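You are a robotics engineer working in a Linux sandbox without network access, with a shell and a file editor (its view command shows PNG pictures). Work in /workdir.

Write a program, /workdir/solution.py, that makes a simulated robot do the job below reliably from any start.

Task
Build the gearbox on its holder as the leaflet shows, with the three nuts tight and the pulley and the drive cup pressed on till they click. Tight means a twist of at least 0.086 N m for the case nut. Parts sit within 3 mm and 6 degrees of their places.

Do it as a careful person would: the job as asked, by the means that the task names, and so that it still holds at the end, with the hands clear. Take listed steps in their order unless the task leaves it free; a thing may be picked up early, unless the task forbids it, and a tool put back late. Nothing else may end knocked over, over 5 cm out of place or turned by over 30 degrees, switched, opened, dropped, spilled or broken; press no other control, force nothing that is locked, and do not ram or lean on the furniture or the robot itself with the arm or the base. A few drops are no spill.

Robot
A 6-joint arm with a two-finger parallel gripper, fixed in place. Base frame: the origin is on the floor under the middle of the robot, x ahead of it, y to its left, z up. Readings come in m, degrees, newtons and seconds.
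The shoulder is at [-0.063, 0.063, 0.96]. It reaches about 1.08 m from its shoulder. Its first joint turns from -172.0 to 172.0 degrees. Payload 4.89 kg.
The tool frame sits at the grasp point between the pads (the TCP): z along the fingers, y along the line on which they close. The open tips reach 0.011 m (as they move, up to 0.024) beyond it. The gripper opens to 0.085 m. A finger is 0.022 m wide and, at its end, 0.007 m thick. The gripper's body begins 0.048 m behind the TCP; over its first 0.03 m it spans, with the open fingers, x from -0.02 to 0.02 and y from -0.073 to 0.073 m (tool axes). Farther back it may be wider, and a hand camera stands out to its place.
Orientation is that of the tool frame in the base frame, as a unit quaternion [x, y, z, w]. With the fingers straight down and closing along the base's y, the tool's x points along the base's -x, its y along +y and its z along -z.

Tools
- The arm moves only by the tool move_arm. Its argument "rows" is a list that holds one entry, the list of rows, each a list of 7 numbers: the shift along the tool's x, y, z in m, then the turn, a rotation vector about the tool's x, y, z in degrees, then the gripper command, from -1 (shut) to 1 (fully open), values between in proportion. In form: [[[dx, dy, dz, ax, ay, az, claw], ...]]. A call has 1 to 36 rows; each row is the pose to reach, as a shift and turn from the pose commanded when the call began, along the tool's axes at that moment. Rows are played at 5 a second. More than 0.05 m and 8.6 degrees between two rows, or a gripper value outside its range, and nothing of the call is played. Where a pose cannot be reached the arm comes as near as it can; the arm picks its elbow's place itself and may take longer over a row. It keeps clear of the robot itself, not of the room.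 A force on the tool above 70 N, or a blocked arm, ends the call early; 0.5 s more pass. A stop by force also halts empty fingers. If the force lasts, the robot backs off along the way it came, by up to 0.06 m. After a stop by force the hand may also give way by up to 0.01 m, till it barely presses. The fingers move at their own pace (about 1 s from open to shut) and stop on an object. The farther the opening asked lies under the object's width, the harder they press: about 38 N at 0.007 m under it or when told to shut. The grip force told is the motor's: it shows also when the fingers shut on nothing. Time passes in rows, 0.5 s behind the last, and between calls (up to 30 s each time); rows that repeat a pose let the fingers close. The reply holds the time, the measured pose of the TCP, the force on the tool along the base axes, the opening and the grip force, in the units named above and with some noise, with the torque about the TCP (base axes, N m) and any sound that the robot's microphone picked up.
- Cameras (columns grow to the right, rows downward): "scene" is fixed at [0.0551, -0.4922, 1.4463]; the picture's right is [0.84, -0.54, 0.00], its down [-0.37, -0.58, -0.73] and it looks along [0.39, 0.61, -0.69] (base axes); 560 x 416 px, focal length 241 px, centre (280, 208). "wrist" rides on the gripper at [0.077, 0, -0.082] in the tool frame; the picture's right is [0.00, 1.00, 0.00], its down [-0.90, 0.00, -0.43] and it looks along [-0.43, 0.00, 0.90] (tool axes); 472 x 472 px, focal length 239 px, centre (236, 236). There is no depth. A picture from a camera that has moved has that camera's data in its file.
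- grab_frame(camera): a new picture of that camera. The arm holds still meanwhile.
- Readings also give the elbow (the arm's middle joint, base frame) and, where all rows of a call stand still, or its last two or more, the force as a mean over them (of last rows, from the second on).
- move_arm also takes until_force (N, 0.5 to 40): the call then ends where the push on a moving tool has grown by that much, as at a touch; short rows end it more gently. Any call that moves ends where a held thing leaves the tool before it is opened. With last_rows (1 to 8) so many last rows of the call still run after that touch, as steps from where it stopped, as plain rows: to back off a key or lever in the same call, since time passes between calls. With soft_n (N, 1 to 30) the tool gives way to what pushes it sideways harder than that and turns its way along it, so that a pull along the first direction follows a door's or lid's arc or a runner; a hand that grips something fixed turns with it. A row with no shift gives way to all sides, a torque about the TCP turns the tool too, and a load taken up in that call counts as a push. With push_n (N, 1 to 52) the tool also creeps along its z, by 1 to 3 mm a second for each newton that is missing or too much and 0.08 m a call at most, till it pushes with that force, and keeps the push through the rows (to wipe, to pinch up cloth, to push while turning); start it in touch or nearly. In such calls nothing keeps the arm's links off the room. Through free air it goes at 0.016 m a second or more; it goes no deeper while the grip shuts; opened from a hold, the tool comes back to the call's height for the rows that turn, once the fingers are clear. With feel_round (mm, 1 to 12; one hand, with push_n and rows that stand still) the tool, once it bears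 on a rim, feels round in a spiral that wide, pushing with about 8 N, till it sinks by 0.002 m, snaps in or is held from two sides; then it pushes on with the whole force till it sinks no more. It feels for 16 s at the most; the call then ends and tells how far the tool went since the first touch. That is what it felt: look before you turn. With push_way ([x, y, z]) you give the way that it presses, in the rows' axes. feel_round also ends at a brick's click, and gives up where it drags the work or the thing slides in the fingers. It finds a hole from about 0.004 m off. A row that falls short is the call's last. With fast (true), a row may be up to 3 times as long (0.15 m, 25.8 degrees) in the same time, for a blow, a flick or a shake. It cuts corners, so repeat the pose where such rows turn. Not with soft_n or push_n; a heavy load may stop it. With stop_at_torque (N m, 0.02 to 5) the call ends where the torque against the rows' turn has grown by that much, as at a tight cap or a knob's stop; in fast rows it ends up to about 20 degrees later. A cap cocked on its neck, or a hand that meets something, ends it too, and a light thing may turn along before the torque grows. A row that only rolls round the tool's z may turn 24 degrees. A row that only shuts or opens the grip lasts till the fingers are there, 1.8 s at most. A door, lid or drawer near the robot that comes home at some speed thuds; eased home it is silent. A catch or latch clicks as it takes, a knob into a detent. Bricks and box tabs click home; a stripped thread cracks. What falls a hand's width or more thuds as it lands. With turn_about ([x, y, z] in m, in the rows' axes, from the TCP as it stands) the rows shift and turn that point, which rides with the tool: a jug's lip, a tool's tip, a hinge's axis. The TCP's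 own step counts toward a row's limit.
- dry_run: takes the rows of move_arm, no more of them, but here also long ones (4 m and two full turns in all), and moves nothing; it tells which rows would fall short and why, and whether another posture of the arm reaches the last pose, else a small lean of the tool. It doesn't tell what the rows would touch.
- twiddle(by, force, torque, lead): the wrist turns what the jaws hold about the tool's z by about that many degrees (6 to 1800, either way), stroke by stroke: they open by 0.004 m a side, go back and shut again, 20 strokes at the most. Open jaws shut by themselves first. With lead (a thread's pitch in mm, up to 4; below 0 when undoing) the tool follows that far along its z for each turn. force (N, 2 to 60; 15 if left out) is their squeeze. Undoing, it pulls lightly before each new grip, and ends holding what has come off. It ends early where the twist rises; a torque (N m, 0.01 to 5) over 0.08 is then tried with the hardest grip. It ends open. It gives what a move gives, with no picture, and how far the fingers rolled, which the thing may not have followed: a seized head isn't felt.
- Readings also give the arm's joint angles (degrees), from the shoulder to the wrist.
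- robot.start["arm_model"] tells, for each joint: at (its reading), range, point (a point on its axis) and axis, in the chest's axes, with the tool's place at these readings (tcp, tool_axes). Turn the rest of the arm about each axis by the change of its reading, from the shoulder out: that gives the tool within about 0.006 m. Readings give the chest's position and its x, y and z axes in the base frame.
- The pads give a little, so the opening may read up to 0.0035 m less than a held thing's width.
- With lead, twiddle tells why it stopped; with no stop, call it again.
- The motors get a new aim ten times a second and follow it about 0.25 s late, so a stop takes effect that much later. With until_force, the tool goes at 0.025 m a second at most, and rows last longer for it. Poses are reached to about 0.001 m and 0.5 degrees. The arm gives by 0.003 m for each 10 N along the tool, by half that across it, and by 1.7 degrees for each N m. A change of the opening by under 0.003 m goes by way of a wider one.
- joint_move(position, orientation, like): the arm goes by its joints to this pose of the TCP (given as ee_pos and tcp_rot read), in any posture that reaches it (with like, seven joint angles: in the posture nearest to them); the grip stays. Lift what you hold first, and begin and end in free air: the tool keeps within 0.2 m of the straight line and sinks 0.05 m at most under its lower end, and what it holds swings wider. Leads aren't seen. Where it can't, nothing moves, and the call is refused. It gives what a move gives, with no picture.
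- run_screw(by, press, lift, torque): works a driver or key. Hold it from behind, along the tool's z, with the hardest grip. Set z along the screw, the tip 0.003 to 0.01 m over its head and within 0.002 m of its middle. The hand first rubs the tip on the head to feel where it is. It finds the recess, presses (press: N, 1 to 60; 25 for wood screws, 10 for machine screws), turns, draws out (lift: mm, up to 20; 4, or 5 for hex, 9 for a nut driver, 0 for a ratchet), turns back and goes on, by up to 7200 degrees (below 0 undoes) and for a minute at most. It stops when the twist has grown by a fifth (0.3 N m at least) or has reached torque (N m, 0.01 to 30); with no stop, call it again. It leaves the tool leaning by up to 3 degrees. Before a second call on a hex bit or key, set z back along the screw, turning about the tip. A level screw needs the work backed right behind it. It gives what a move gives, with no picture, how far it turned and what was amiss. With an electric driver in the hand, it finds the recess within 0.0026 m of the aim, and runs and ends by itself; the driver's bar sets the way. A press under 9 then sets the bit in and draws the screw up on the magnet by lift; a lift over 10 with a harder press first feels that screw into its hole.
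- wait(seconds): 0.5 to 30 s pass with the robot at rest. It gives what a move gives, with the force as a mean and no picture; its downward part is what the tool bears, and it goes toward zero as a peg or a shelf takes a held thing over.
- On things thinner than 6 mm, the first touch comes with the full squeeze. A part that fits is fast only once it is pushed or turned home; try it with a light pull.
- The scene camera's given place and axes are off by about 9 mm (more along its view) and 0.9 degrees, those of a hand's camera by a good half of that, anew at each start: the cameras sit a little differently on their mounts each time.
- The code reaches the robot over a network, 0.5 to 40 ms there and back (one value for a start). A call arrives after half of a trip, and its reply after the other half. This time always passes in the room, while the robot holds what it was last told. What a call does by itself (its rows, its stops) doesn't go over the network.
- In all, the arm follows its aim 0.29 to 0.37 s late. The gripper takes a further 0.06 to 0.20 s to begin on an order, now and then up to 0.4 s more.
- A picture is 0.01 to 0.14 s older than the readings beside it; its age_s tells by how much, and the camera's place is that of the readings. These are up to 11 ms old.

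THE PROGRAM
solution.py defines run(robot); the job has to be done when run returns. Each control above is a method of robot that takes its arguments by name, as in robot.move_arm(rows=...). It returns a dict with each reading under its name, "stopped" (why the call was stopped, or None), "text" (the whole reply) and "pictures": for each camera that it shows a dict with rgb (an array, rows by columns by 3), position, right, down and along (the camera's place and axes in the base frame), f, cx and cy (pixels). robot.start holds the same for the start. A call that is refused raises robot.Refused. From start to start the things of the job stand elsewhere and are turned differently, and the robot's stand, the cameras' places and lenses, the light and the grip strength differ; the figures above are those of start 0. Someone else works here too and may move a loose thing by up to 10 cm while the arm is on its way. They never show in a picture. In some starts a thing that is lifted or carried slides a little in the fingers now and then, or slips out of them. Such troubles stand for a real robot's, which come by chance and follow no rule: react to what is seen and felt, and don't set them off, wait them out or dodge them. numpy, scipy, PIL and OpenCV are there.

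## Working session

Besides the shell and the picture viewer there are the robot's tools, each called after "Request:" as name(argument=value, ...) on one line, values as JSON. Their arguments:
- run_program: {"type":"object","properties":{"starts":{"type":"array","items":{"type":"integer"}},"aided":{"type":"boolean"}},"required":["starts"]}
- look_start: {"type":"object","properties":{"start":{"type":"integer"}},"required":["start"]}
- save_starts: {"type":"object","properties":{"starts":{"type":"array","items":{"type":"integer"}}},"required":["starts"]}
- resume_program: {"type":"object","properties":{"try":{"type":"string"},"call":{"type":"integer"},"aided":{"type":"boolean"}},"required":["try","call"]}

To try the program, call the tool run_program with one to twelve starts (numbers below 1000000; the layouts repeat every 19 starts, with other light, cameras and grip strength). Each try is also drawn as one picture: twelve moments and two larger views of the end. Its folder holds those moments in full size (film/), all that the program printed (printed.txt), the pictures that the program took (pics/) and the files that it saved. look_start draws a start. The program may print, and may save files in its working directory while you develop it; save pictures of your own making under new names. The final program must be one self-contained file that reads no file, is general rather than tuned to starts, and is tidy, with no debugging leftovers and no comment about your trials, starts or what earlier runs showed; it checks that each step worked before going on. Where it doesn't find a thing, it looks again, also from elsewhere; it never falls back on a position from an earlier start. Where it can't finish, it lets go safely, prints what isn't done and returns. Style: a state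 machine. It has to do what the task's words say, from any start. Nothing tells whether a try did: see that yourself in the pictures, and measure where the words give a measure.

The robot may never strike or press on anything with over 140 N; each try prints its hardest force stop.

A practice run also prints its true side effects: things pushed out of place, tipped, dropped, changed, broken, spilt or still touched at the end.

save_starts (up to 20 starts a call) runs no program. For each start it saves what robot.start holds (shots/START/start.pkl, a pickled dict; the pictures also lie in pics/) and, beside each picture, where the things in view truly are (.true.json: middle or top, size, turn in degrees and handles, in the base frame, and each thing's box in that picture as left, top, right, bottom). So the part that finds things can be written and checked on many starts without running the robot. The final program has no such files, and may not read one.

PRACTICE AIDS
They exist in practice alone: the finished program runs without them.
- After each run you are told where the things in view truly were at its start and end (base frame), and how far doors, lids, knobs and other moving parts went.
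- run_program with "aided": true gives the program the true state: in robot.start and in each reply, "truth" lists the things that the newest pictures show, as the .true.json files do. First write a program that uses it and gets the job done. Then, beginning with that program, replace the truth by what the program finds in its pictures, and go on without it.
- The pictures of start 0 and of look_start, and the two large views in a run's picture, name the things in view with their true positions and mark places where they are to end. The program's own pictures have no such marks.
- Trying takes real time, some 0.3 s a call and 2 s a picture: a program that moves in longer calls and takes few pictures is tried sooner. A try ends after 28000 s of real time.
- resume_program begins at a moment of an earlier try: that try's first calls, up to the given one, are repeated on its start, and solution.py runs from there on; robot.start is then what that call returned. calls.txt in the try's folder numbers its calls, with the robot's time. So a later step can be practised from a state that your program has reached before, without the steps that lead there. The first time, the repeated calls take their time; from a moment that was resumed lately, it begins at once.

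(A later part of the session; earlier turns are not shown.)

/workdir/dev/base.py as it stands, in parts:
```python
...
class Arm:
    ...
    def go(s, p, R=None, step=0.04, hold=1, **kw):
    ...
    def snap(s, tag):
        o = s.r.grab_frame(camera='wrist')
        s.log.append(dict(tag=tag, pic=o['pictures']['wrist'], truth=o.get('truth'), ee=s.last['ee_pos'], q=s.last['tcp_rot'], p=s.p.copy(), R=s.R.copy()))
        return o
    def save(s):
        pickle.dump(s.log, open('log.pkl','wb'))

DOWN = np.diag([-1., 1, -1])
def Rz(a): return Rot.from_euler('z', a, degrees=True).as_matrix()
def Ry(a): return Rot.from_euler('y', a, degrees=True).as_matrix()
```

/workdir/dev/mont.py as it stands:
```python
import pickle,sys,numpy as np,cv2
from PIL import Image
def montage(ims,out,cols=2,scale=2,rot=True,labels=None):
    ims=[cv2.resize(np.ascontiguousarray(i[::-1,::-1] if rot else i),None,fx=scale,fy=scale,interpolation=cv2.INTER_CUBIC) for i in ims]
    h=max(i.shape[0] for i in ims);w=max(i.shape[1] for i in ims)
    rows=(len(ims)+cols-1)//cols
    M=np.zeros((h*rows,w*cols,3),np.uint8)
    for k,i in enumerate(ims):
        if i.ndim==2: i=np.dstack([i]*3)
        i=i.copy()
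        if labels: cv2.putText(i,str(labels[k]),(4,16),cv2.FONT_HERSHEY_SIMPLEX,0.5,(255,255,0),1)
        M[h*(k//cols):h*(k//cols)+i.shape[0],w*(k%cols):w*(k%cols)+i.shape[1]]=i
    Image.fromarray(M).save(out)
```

View /tmp/a.png

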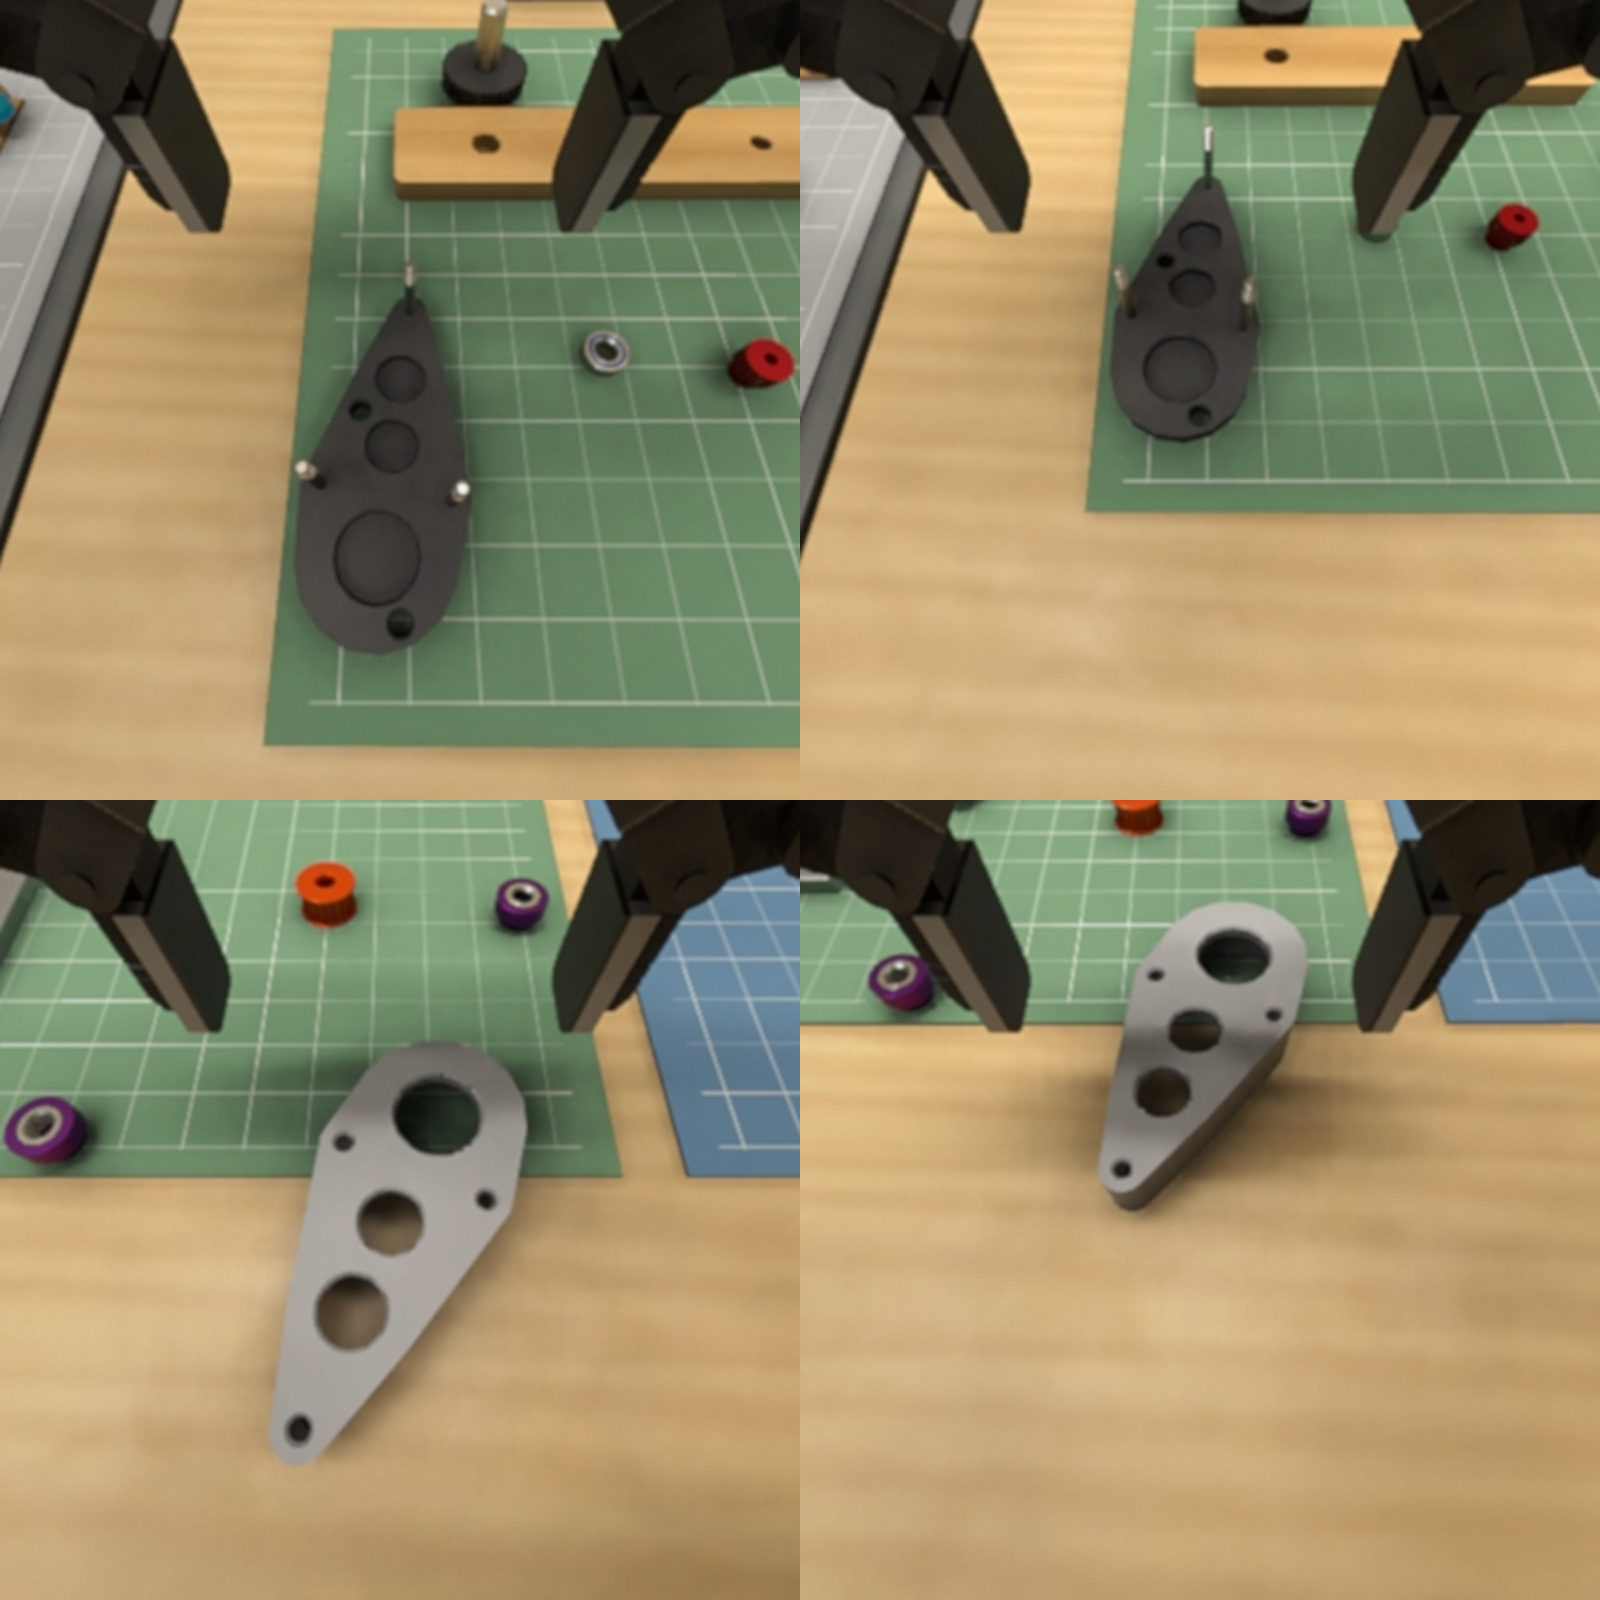

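View /tmp/b.png

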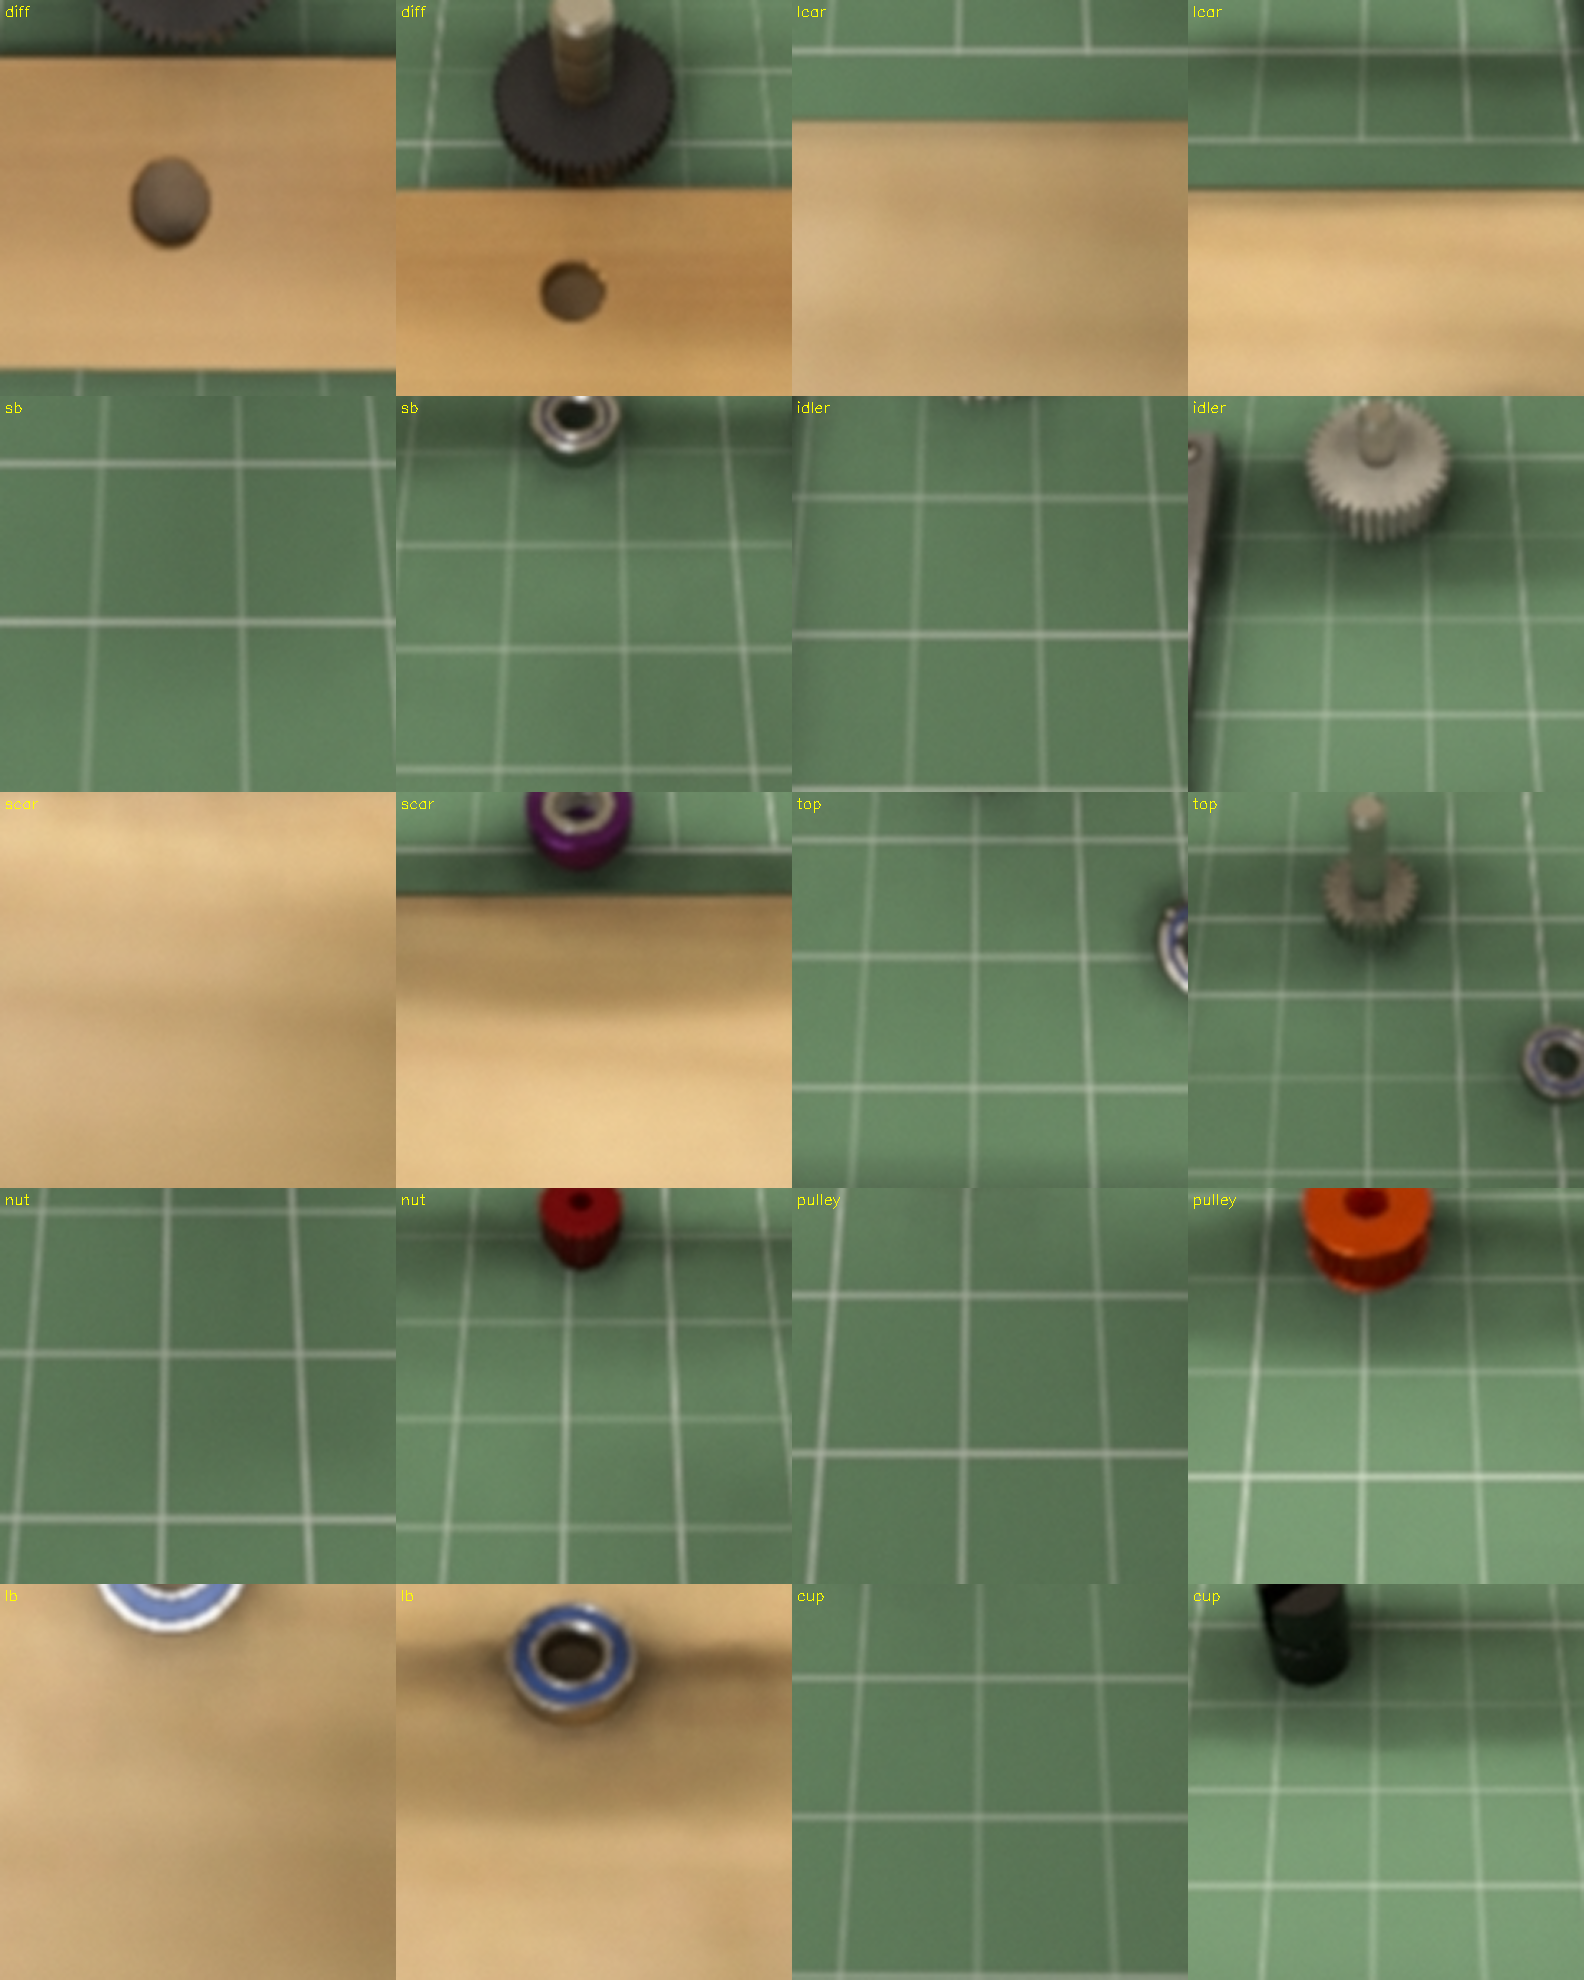

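View /tmp/c.png

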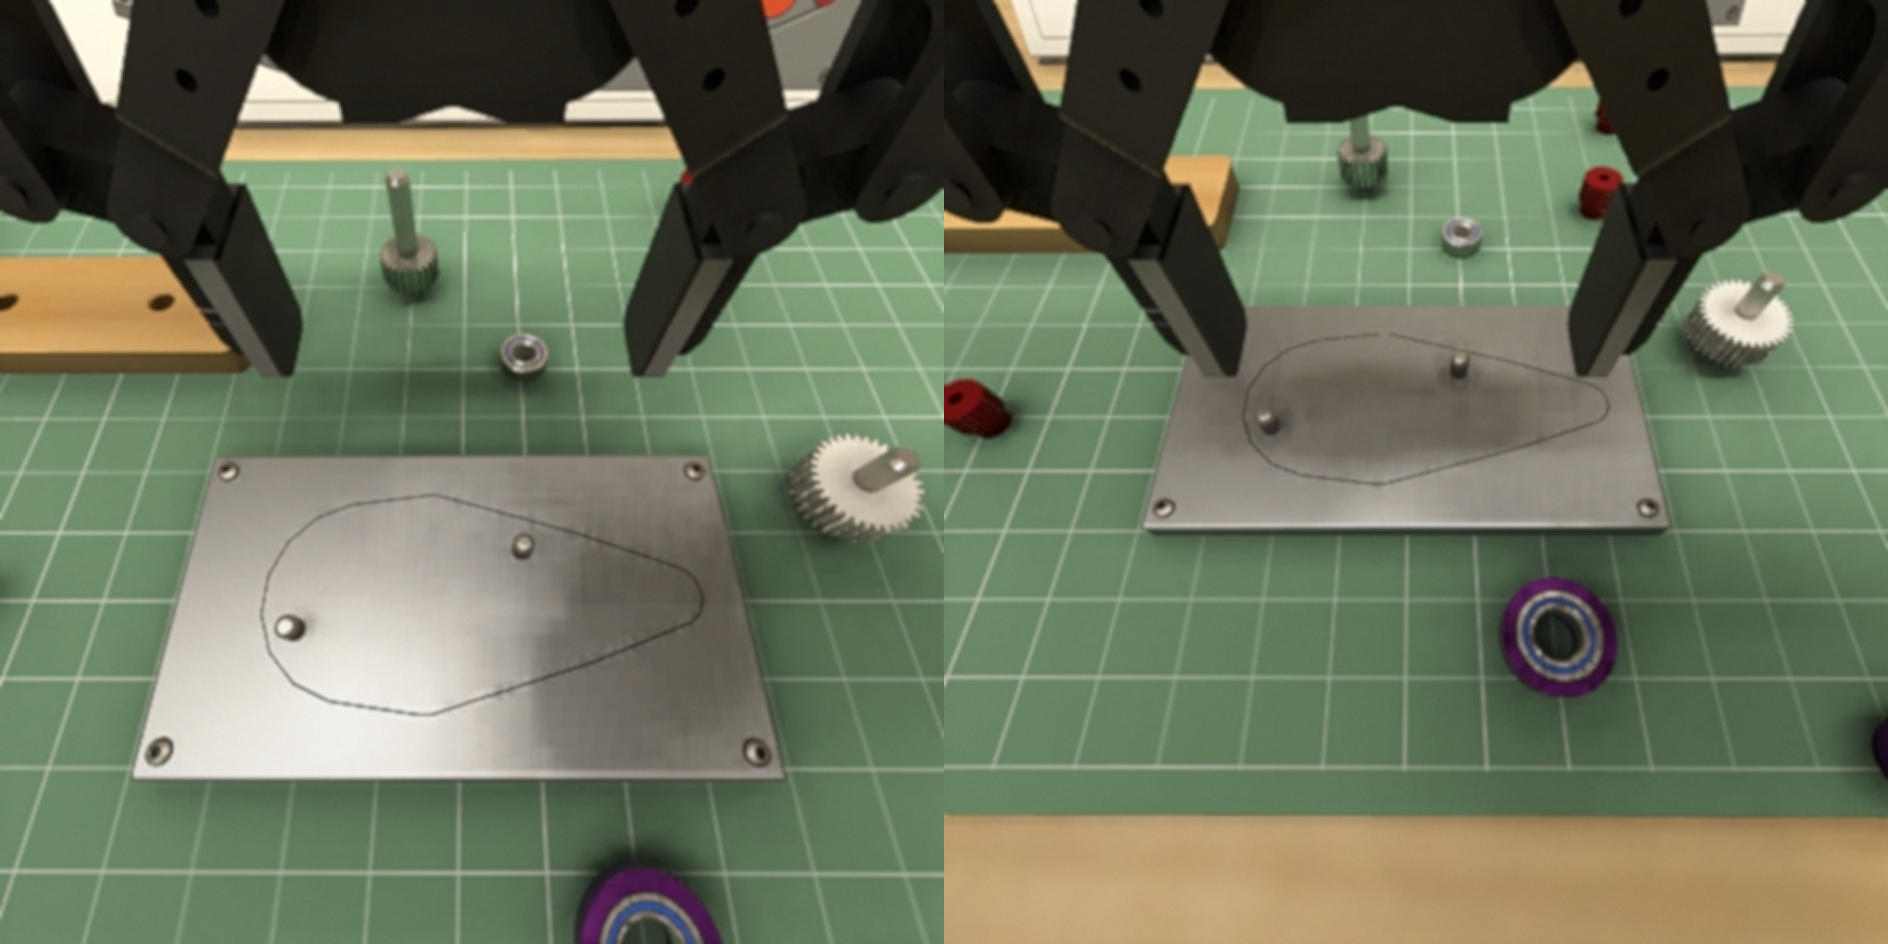

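```bash
cd /workdir; python3 -c "
import json,pickle,numpy as np
names='lower gear case,upper gear case,differential gear,idler gear,top shaft,large ball bearing,small ball bearing,large bearing carrier,small bearing carrier,case nut,belt pulley,drive cup'.split(',')
for s in range(19):
    seen={}
    for c in ['scene','wrist']:
        for t in json.load(open(f'shots/{s}/pics/000_{c}.true.json'))['things']:
            if t['name'] in names: seen[(t['name'],tuple(t['centre']))]=t
    T=list(seen.values())
    P=np.array([t['centre'][:2] for t in T])
    D=np.linalg.norm(P[:,None]-P[None],axis=2)+np.eye(len(P))
    i,j=np.unravel_index(D.argmin(),D.shape)
    r=np.linalg.norm(P-[0.06,0],axis=1)
    print(s,len(T),'r %.2f-%.2f'%(r.min(),r.max()),'min',round(D.min(),3),T[i]['name'],'|',T[j]['name'],[(t['name'],t['tilt'],t['centre'][2]) for t in T if t['tilt']>2 or t['foot_top_z'][0]>0.743])
"
python3 -c "
from PIL import Image
im=Image.open('/tmp/sc1.png'); print(im.size)"
```

```text
0 13 r 0.40-0.85 min 0.051 small ball bearing | case nut []
1 15 r 0.46-0.84 min 0.059 idler gear | case nut []
2 16 r 0.54-1.02 min 0.05 small bearing carrier | top shaft [('differential gear', 29, 0.764)]
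3 16 r 0.59-1.01 min 0.049 large ball bearing | case nut []
4 13 r 0.49-0.75 min 0.053 belt pulley | drive cup []
5 13 r 0.37-0.72 min 0.013 differential gear | small ball bearing [('differential gear', 0, 0.773), ('top shaft', 0, 0.773)]
6 15 r 0.37-0.88 min 0.066 differential gear | case nut []
7 16 r 0.52-0.96 min 0.05 large bearing carrier | top shaft []
8 15 r 0.33-0.82 min 0.045 belt pulley | drive cup [('lower gear case', 3, 0.762)]
9 14 r 0.50-0.95 min 0.037 top shaft | case nut [('differential gear', 29, 0.764)]
10 12 r 0.48-1.00 min 0.055 idler gear | small bearing carrier []
11 14 r 0.51-0.93 min 0.053 large ball bearing | case nut [('differential gear', 0, 0.773)]
12 16 r 0.33-0.82 min 0.08 large bearing carrier | small bearing carrier []
13 12 r 0.62-0.97 min 0.054 case nut | belt pulley [('differential gear', 29, 0.764)]
14 8 r 0.55-0.86 min 0.07 large ball bearing | case nut []
15 16 r 0.48-0.88 min 0.058 upper gear case | small ball bearing []
16 16 r 0.40-0.77 min 0.027 large ball bearing | differential gear [('differential gear', 29, 0.764)]
17 16 r 0.49-0.97 min 0.069 case nut | case nut []
18 8 r 0.47-0.74 min 0.057 small bearing carrier | small bearing carrier [('idler gear', 0, 0.766)]
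(1680, 1664)
```

View /tmp/sc1.png

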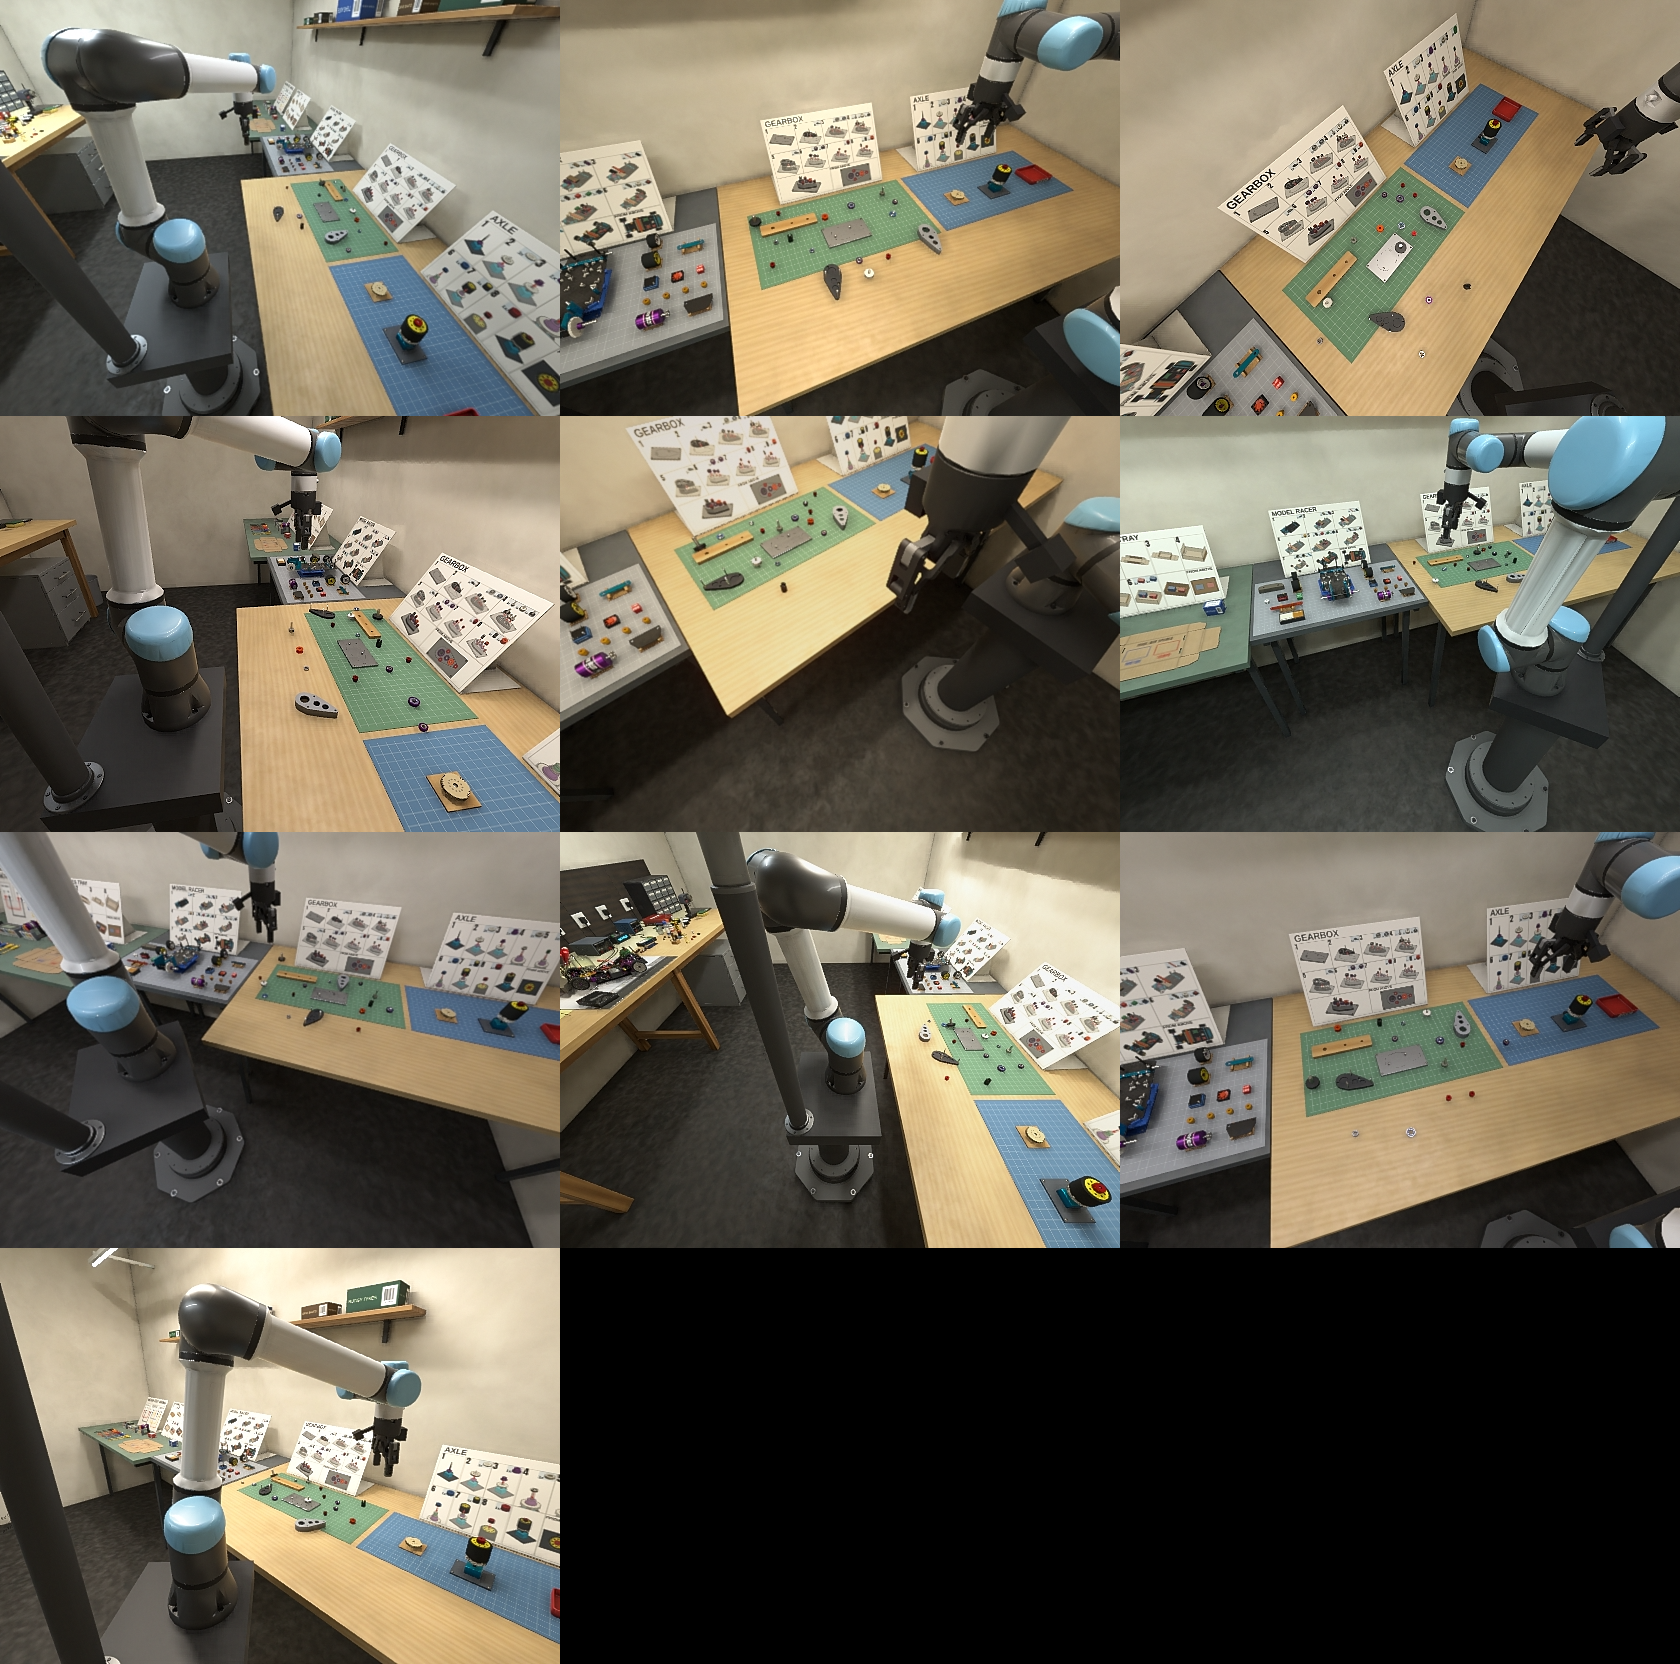

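```bash
cd /workdir; cat dev/base.py > solution.py; cat >> solution.py <<'EOF'
def view(a, T, yaw, pitch, ahead, side=0.0, tag=''):
    R = Rz(yaw) @ Ry(-pitch) @ DOWN
    a.go(np.array(T) - R @ np.array([side, 0, ahead]), R, hold=2); a.snap(tag)
def run(robot):
    a = Arm(robot)
    H=[0.583,0.31,0.75]
    a.go([0.5, 0.35, 0.95], DOWN)
    for yaw in [0,-50,-100,-145]:
        view(a,H,yaw,0,0.075,0.03,'cal')
    a.go([0.55, 0.31, 0.86], Rz(0)@DOWN)
    for yaw in [50,100,150,190]:
        view(a,H,yaw,0,0.075,0.03,'cal')
    a.go([0.55, 0.31, 0.86], Rz(90)@DOWN)
    view(a,H,0,0,0.15,0.03,'cal')
    view(a,H,0,30,0.08,0.02,'cal')
    view(a,H,0,-20,0.09,0.02,'cal')
    view(a,H,0,50,0.06,0.0,'cal')
    things = {'lower':[0.552,0.575,0.765,90],'diff':[0.727,0.533,0.765,60],'sb':[0.587,0.498,0.746,0],'nut':[0.58,0.447,0.75,0],'top':[0.701,0.329,0.765,0],'lcar':[0.504,0.327,0.748,0],'lb':[0.419,0.307,0.744,0],'scar':[0.485,0.188,0.748,0],'idler':[0.612,0.2,0.758,0],'pulley':[0.592,0.109,0.748,0],'cup':[0.695,0.084,0.755,0],'upper':[0.454,0.082,0.752,-70]}
    for k,t in things.items():
        T=np.array(t[:3]); yaw=t[3]
        a.go([a.p[0],a.p[1],0.86], None, hold=0)
        a.go([t[0],t[1],0.86], Rz(yaw)@DOWN, hold=0)
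        top = 0.045 if k in('lower','diff','top') else 0.035 if k in ('idler','cup','upper') else 0.028
        view(a,T,yaw,0,top,0.077,k)
        view(a,T,yaw,0,top,0.02,k)
        view(a,T,yaw,52,0.025 if k not in('lower','upper') else 0.05,-0.012,k)
    a.go([a.p[0],a.p[1],0.9], DOWN)
    a.save()
EOF
```

```text
(no output)
```

Request:
run_program(starts=[0], aided=true)

```text
start 0: the program ran to its end; ended at 149 s after 124 calls; force stops 0; side effects: none; picture: runs/005_start0/film.png
truly, at the start (base frame, m): lower gear case middle [0.552, 0.575, 0.762], turned -7.0 degrees; upper gear case middle [0.454, 0.082, 0.752], turned 157.0 degrees; differential gear middle [0.727, 0.533, 0.765], turned 99.0 degrees; large bearing carrier middle [0.504, 0.327, 0.748], turned -11.0 degrees; small ball bearing middle [0.587, 0.498, 0.745], turned -140.0 degrees; idler gear middle [0.612, 0.2, 0.758], turned -97.0 degrees; small bearing carrier middle [0.585, 0.032, 0.748], turned -143.0 degrees; small ball bearing middle [0.665, 0.289, 0.745], turned -96.0 degrees; top shaft middle [0.701, 0.329, 0.765], turned 70.0 degrees; small bearing carrier middle [0.485, 0.188, 0.748], turned -20.0 degrees; case nut middle [0.58, 0.447, 0.75], turned 145.0 degrees; case nut middle [0.745, 0.216, 0.75], turned 55.0 degrees; belt pulley middle [0.592, 0.109, 0.748], turned 20.0 degrees
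truly, at the end (base frame, m): lower gear case middle [0.543, 0.574, 0.762], turned -9.0 degrees; upper gear case middle [0.443, 0.103, 0.752], turned 141.0 degrees; large ball bearing middle [0.419, 0.307, 0.743], turned 112.0 degrees; large bearing carrier middle [0.504, 0.327, 0.748], turned -11.0 degrees; idler gear middle [0.612, 0.2, 0.758], turned -97.0 degrees; small bearing carrier middle [0.585, 0.032, 0.748], turned -143.0 degrees; small bearing carrier middle [0.485, 0.188, 0.748], turned -20.0 degrees; case nut middle [0.685, 0.232, 0.75], turned 16.0 degrees; case nut middle [0.745, 0.216, 0.75], turned 55.0 degrees; belt pulley middle [0.592, 0.109, 0.748], turned 20.0 degrees; drive cup middle [0.695, 0.084, 0.755], turned 40.0 degrees; stripped gear middle [0.598, -0.145, 0.759], turned -90.0 degrees
 0.7747] [-0.001, 1.0, 0.002, 0.001] [-0.5, -0.3, -0.4] 0.085 None
go [0.505 0.188 0.776] [0.5028, 0.1842, 0.775] [-0.001, 1.0, 0.002, 0.001] [0.1, 1.3, 0.5] 0.085 None
go [0.4579 0.188  0.7539] [0.455, 0.1855, 0.7554] [-0.001, 0.901, 0.001, 0.433] [0.6, 0.2, 12.2] 0.085 None
go [0.4579 0.188  0.86  ] [0.4552, 0.1847, 0.8586] [0.0, 0.898, 0.003, 0.439] [1.1, 0.0, 0.4] 0.085 None
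go [0.612 0.2   0.86 ] [0.6106, 0.1969, 0.8591] [-0.002, 1.0, 0.002, 0.0] [-0.3, 0.3, -1.0] 0.085 None
go [0.689 0.2   0.793] [0.6874, 0.1978, 0.7928] [-0.002, 1.0, 0.002, 0.002] [-0.8, 0.6, -0.2] 0.085 None
go [0.632 0.2   0.793] [0.6314, 0.198, 0.7931] [-0.002, 1.0, 0.002, 0.002] [-0.5, -0.2, -0.2] 0.085 None
go [0.5849 0.2    0.7639] [0.5833, 0.1972, 0.765] [0.0, 0.897, 0.002, 0.441] [0.7, -0.7, 2.1] 0.085 None
go [0.5849 0.2    0.86  ] [0.5833, 0.197, 0.8591] [-0.001, 0.898, 0.002, 0.441] [-0.7, -0.2, -0.2] 0.085 None
go [0.592 0.109 0.86 ] [0.5908, 0.106, 0.8597] [-0.002, 1.0, 0.003, 0.002] [1.1, -0.4, -0.3] 0.085 None
go [0.669 0.109 0.776] [0.6673, 0.106, 0.7757] [-0.002, 1.0, 0.002, 0.001] [-0.9, 0.4, 0.4] 0.085 None
go [0.612 0.109 0.776] [0.6112, 0.1057, 0.7757] [-0.002, 1.0, 0.002, 0.002] [0.2, 0.7, -0.7] 0.085 None
go [0.5649 0.109  0.7539] [0.5627, 0.1055, 0.7747] [0.001, 0.908, -0.004, 0.419] [5.3, 2.9, 32.5] 0.085 None
go [0.5649 0.109  0.86  ] [0.5628, 0.1051, 0.8597] [-0.001, 0.898, 0.003, 0.439] [-0.7, 0.2, -0.7] 0.085 None
go [0.695 0.084 0.86 ] [0.6933, 0.0813, 0.86] [0.002, 1.0, -0.001, 0.002] [0.6, -0.2, 0.4] 0.085 None
go [0.772 0.084 0.79 ] [0.7712, 0.0811, 0.7895] [0.002, 1.0, -0.001, 0.003] [-0.1, 0.1, 1.1] 0.085 None
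go [0.715 0.084 0.79 ] [0.7138, 0.0816, 0.7896] [0.002, 1.0, -0.001, 0.003] [-1.3, 0.6, 0.1] 0.085 None
go [0.6679 0.084  0.7609] [0.666, 0.0814, 0.76] [0.002, 0.898, 0.001, 0.441] [0.1, -0.2, -0.1] 0.085 None
go [0.6679 0.084  0.86  ] [0.6659, 0.0814, 0.859] [0.002, 0.898, 0.001, 0.441] [-0.4, 1.2, 0.2] 0.085 None
go [0.454 0.082 0.86 ] [0.4509, 0.0788, 0.8595] [0.574, 0.819, 0.002, 0.001] [0.3, 0.2, -0.2] 0.085 None
go [0.4803 0.0096 0.787 ] [0.4781, 0.0066, 0.7854] [0.574, 0.819, 0.001, -0.001] [-0.3, -0.2, -0.3] 0.085 None
go [0.4608 0.0632 0.787 ] [0.4586, 0.0606, 0.7857] [0.574, 0.819, 0.001, -0.001] [0.6, -0.7, -0.1] 0.085 None
go [0.438  0.126  0.7733] [0.437, 0.1236, 0.7725] [0.517, 0.735, -0.249, 0.361] [-0.3, -0.2, -0.3] 0.085 None
go [0.438 0.126 0.9  ] [0.4355, 0.1231, 0.899] [-0.001, 1.0, 0.0, 0.003] [0.1, -0.6, 0.2] 0.085 None
```

```bash
cd /workdir; cat > dev/geo.py <<'EOF'
import numpy as np
def proj(p,X):
    X=np.asarray(X,float)-p['position']
    z=X@p['along']
    return np.stack([p['cx']+p['f']*(X@p['right'])/z,p['cy']+p['f']*(X@p['down'])/z],-1)
EOF
python3 -c "
import sys;sys.path.insert(0,'dev')
from mont import *; from geo import *
L=pickle.load(open('runs/005_start0/log.pkl','rb'))
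things = {'lower':[0.552,0.575,0.765,90],'diff':[0.727,0.533,0.765,60],'sb':[0.587,0.498,0.746,0],'nut':[0.58,0.447,0.75,0],'top':[0.701,0.329,0.765,0],'lcar':[0.504,0.327,0.748,0],'lb':[0.419,0.307,0.744,0],'scar':[0.485,0.188,0.748,0],'idler':[0.612,0.2,0.758,0],'pulley':[0.592,0.109,0.748,0],'cup':[0.695,0.084,0.755,0],'upper':[0.454,0.082,0.752,-70]}
ims=[];lab=[]
for l in L:
    if l['tag'] in('cal','lower','upper'): continue
    u,v=proj(l['pic'],things[l['tag']][:3]).astype(int); u+=8
    h=60 if l['tag'] in('diff','top') else 40
    ims.append(cv2.resize(l['pic']['rgb'][max(v-h,0):v+h,u-h:u+h],(260,260),interpolation=cv2.INTER_CUBIC));lab.append(l['tag'])
montage(ims,'/tmp/b.png',6,1,labels=lab)
"
```

```text
(no output)
```

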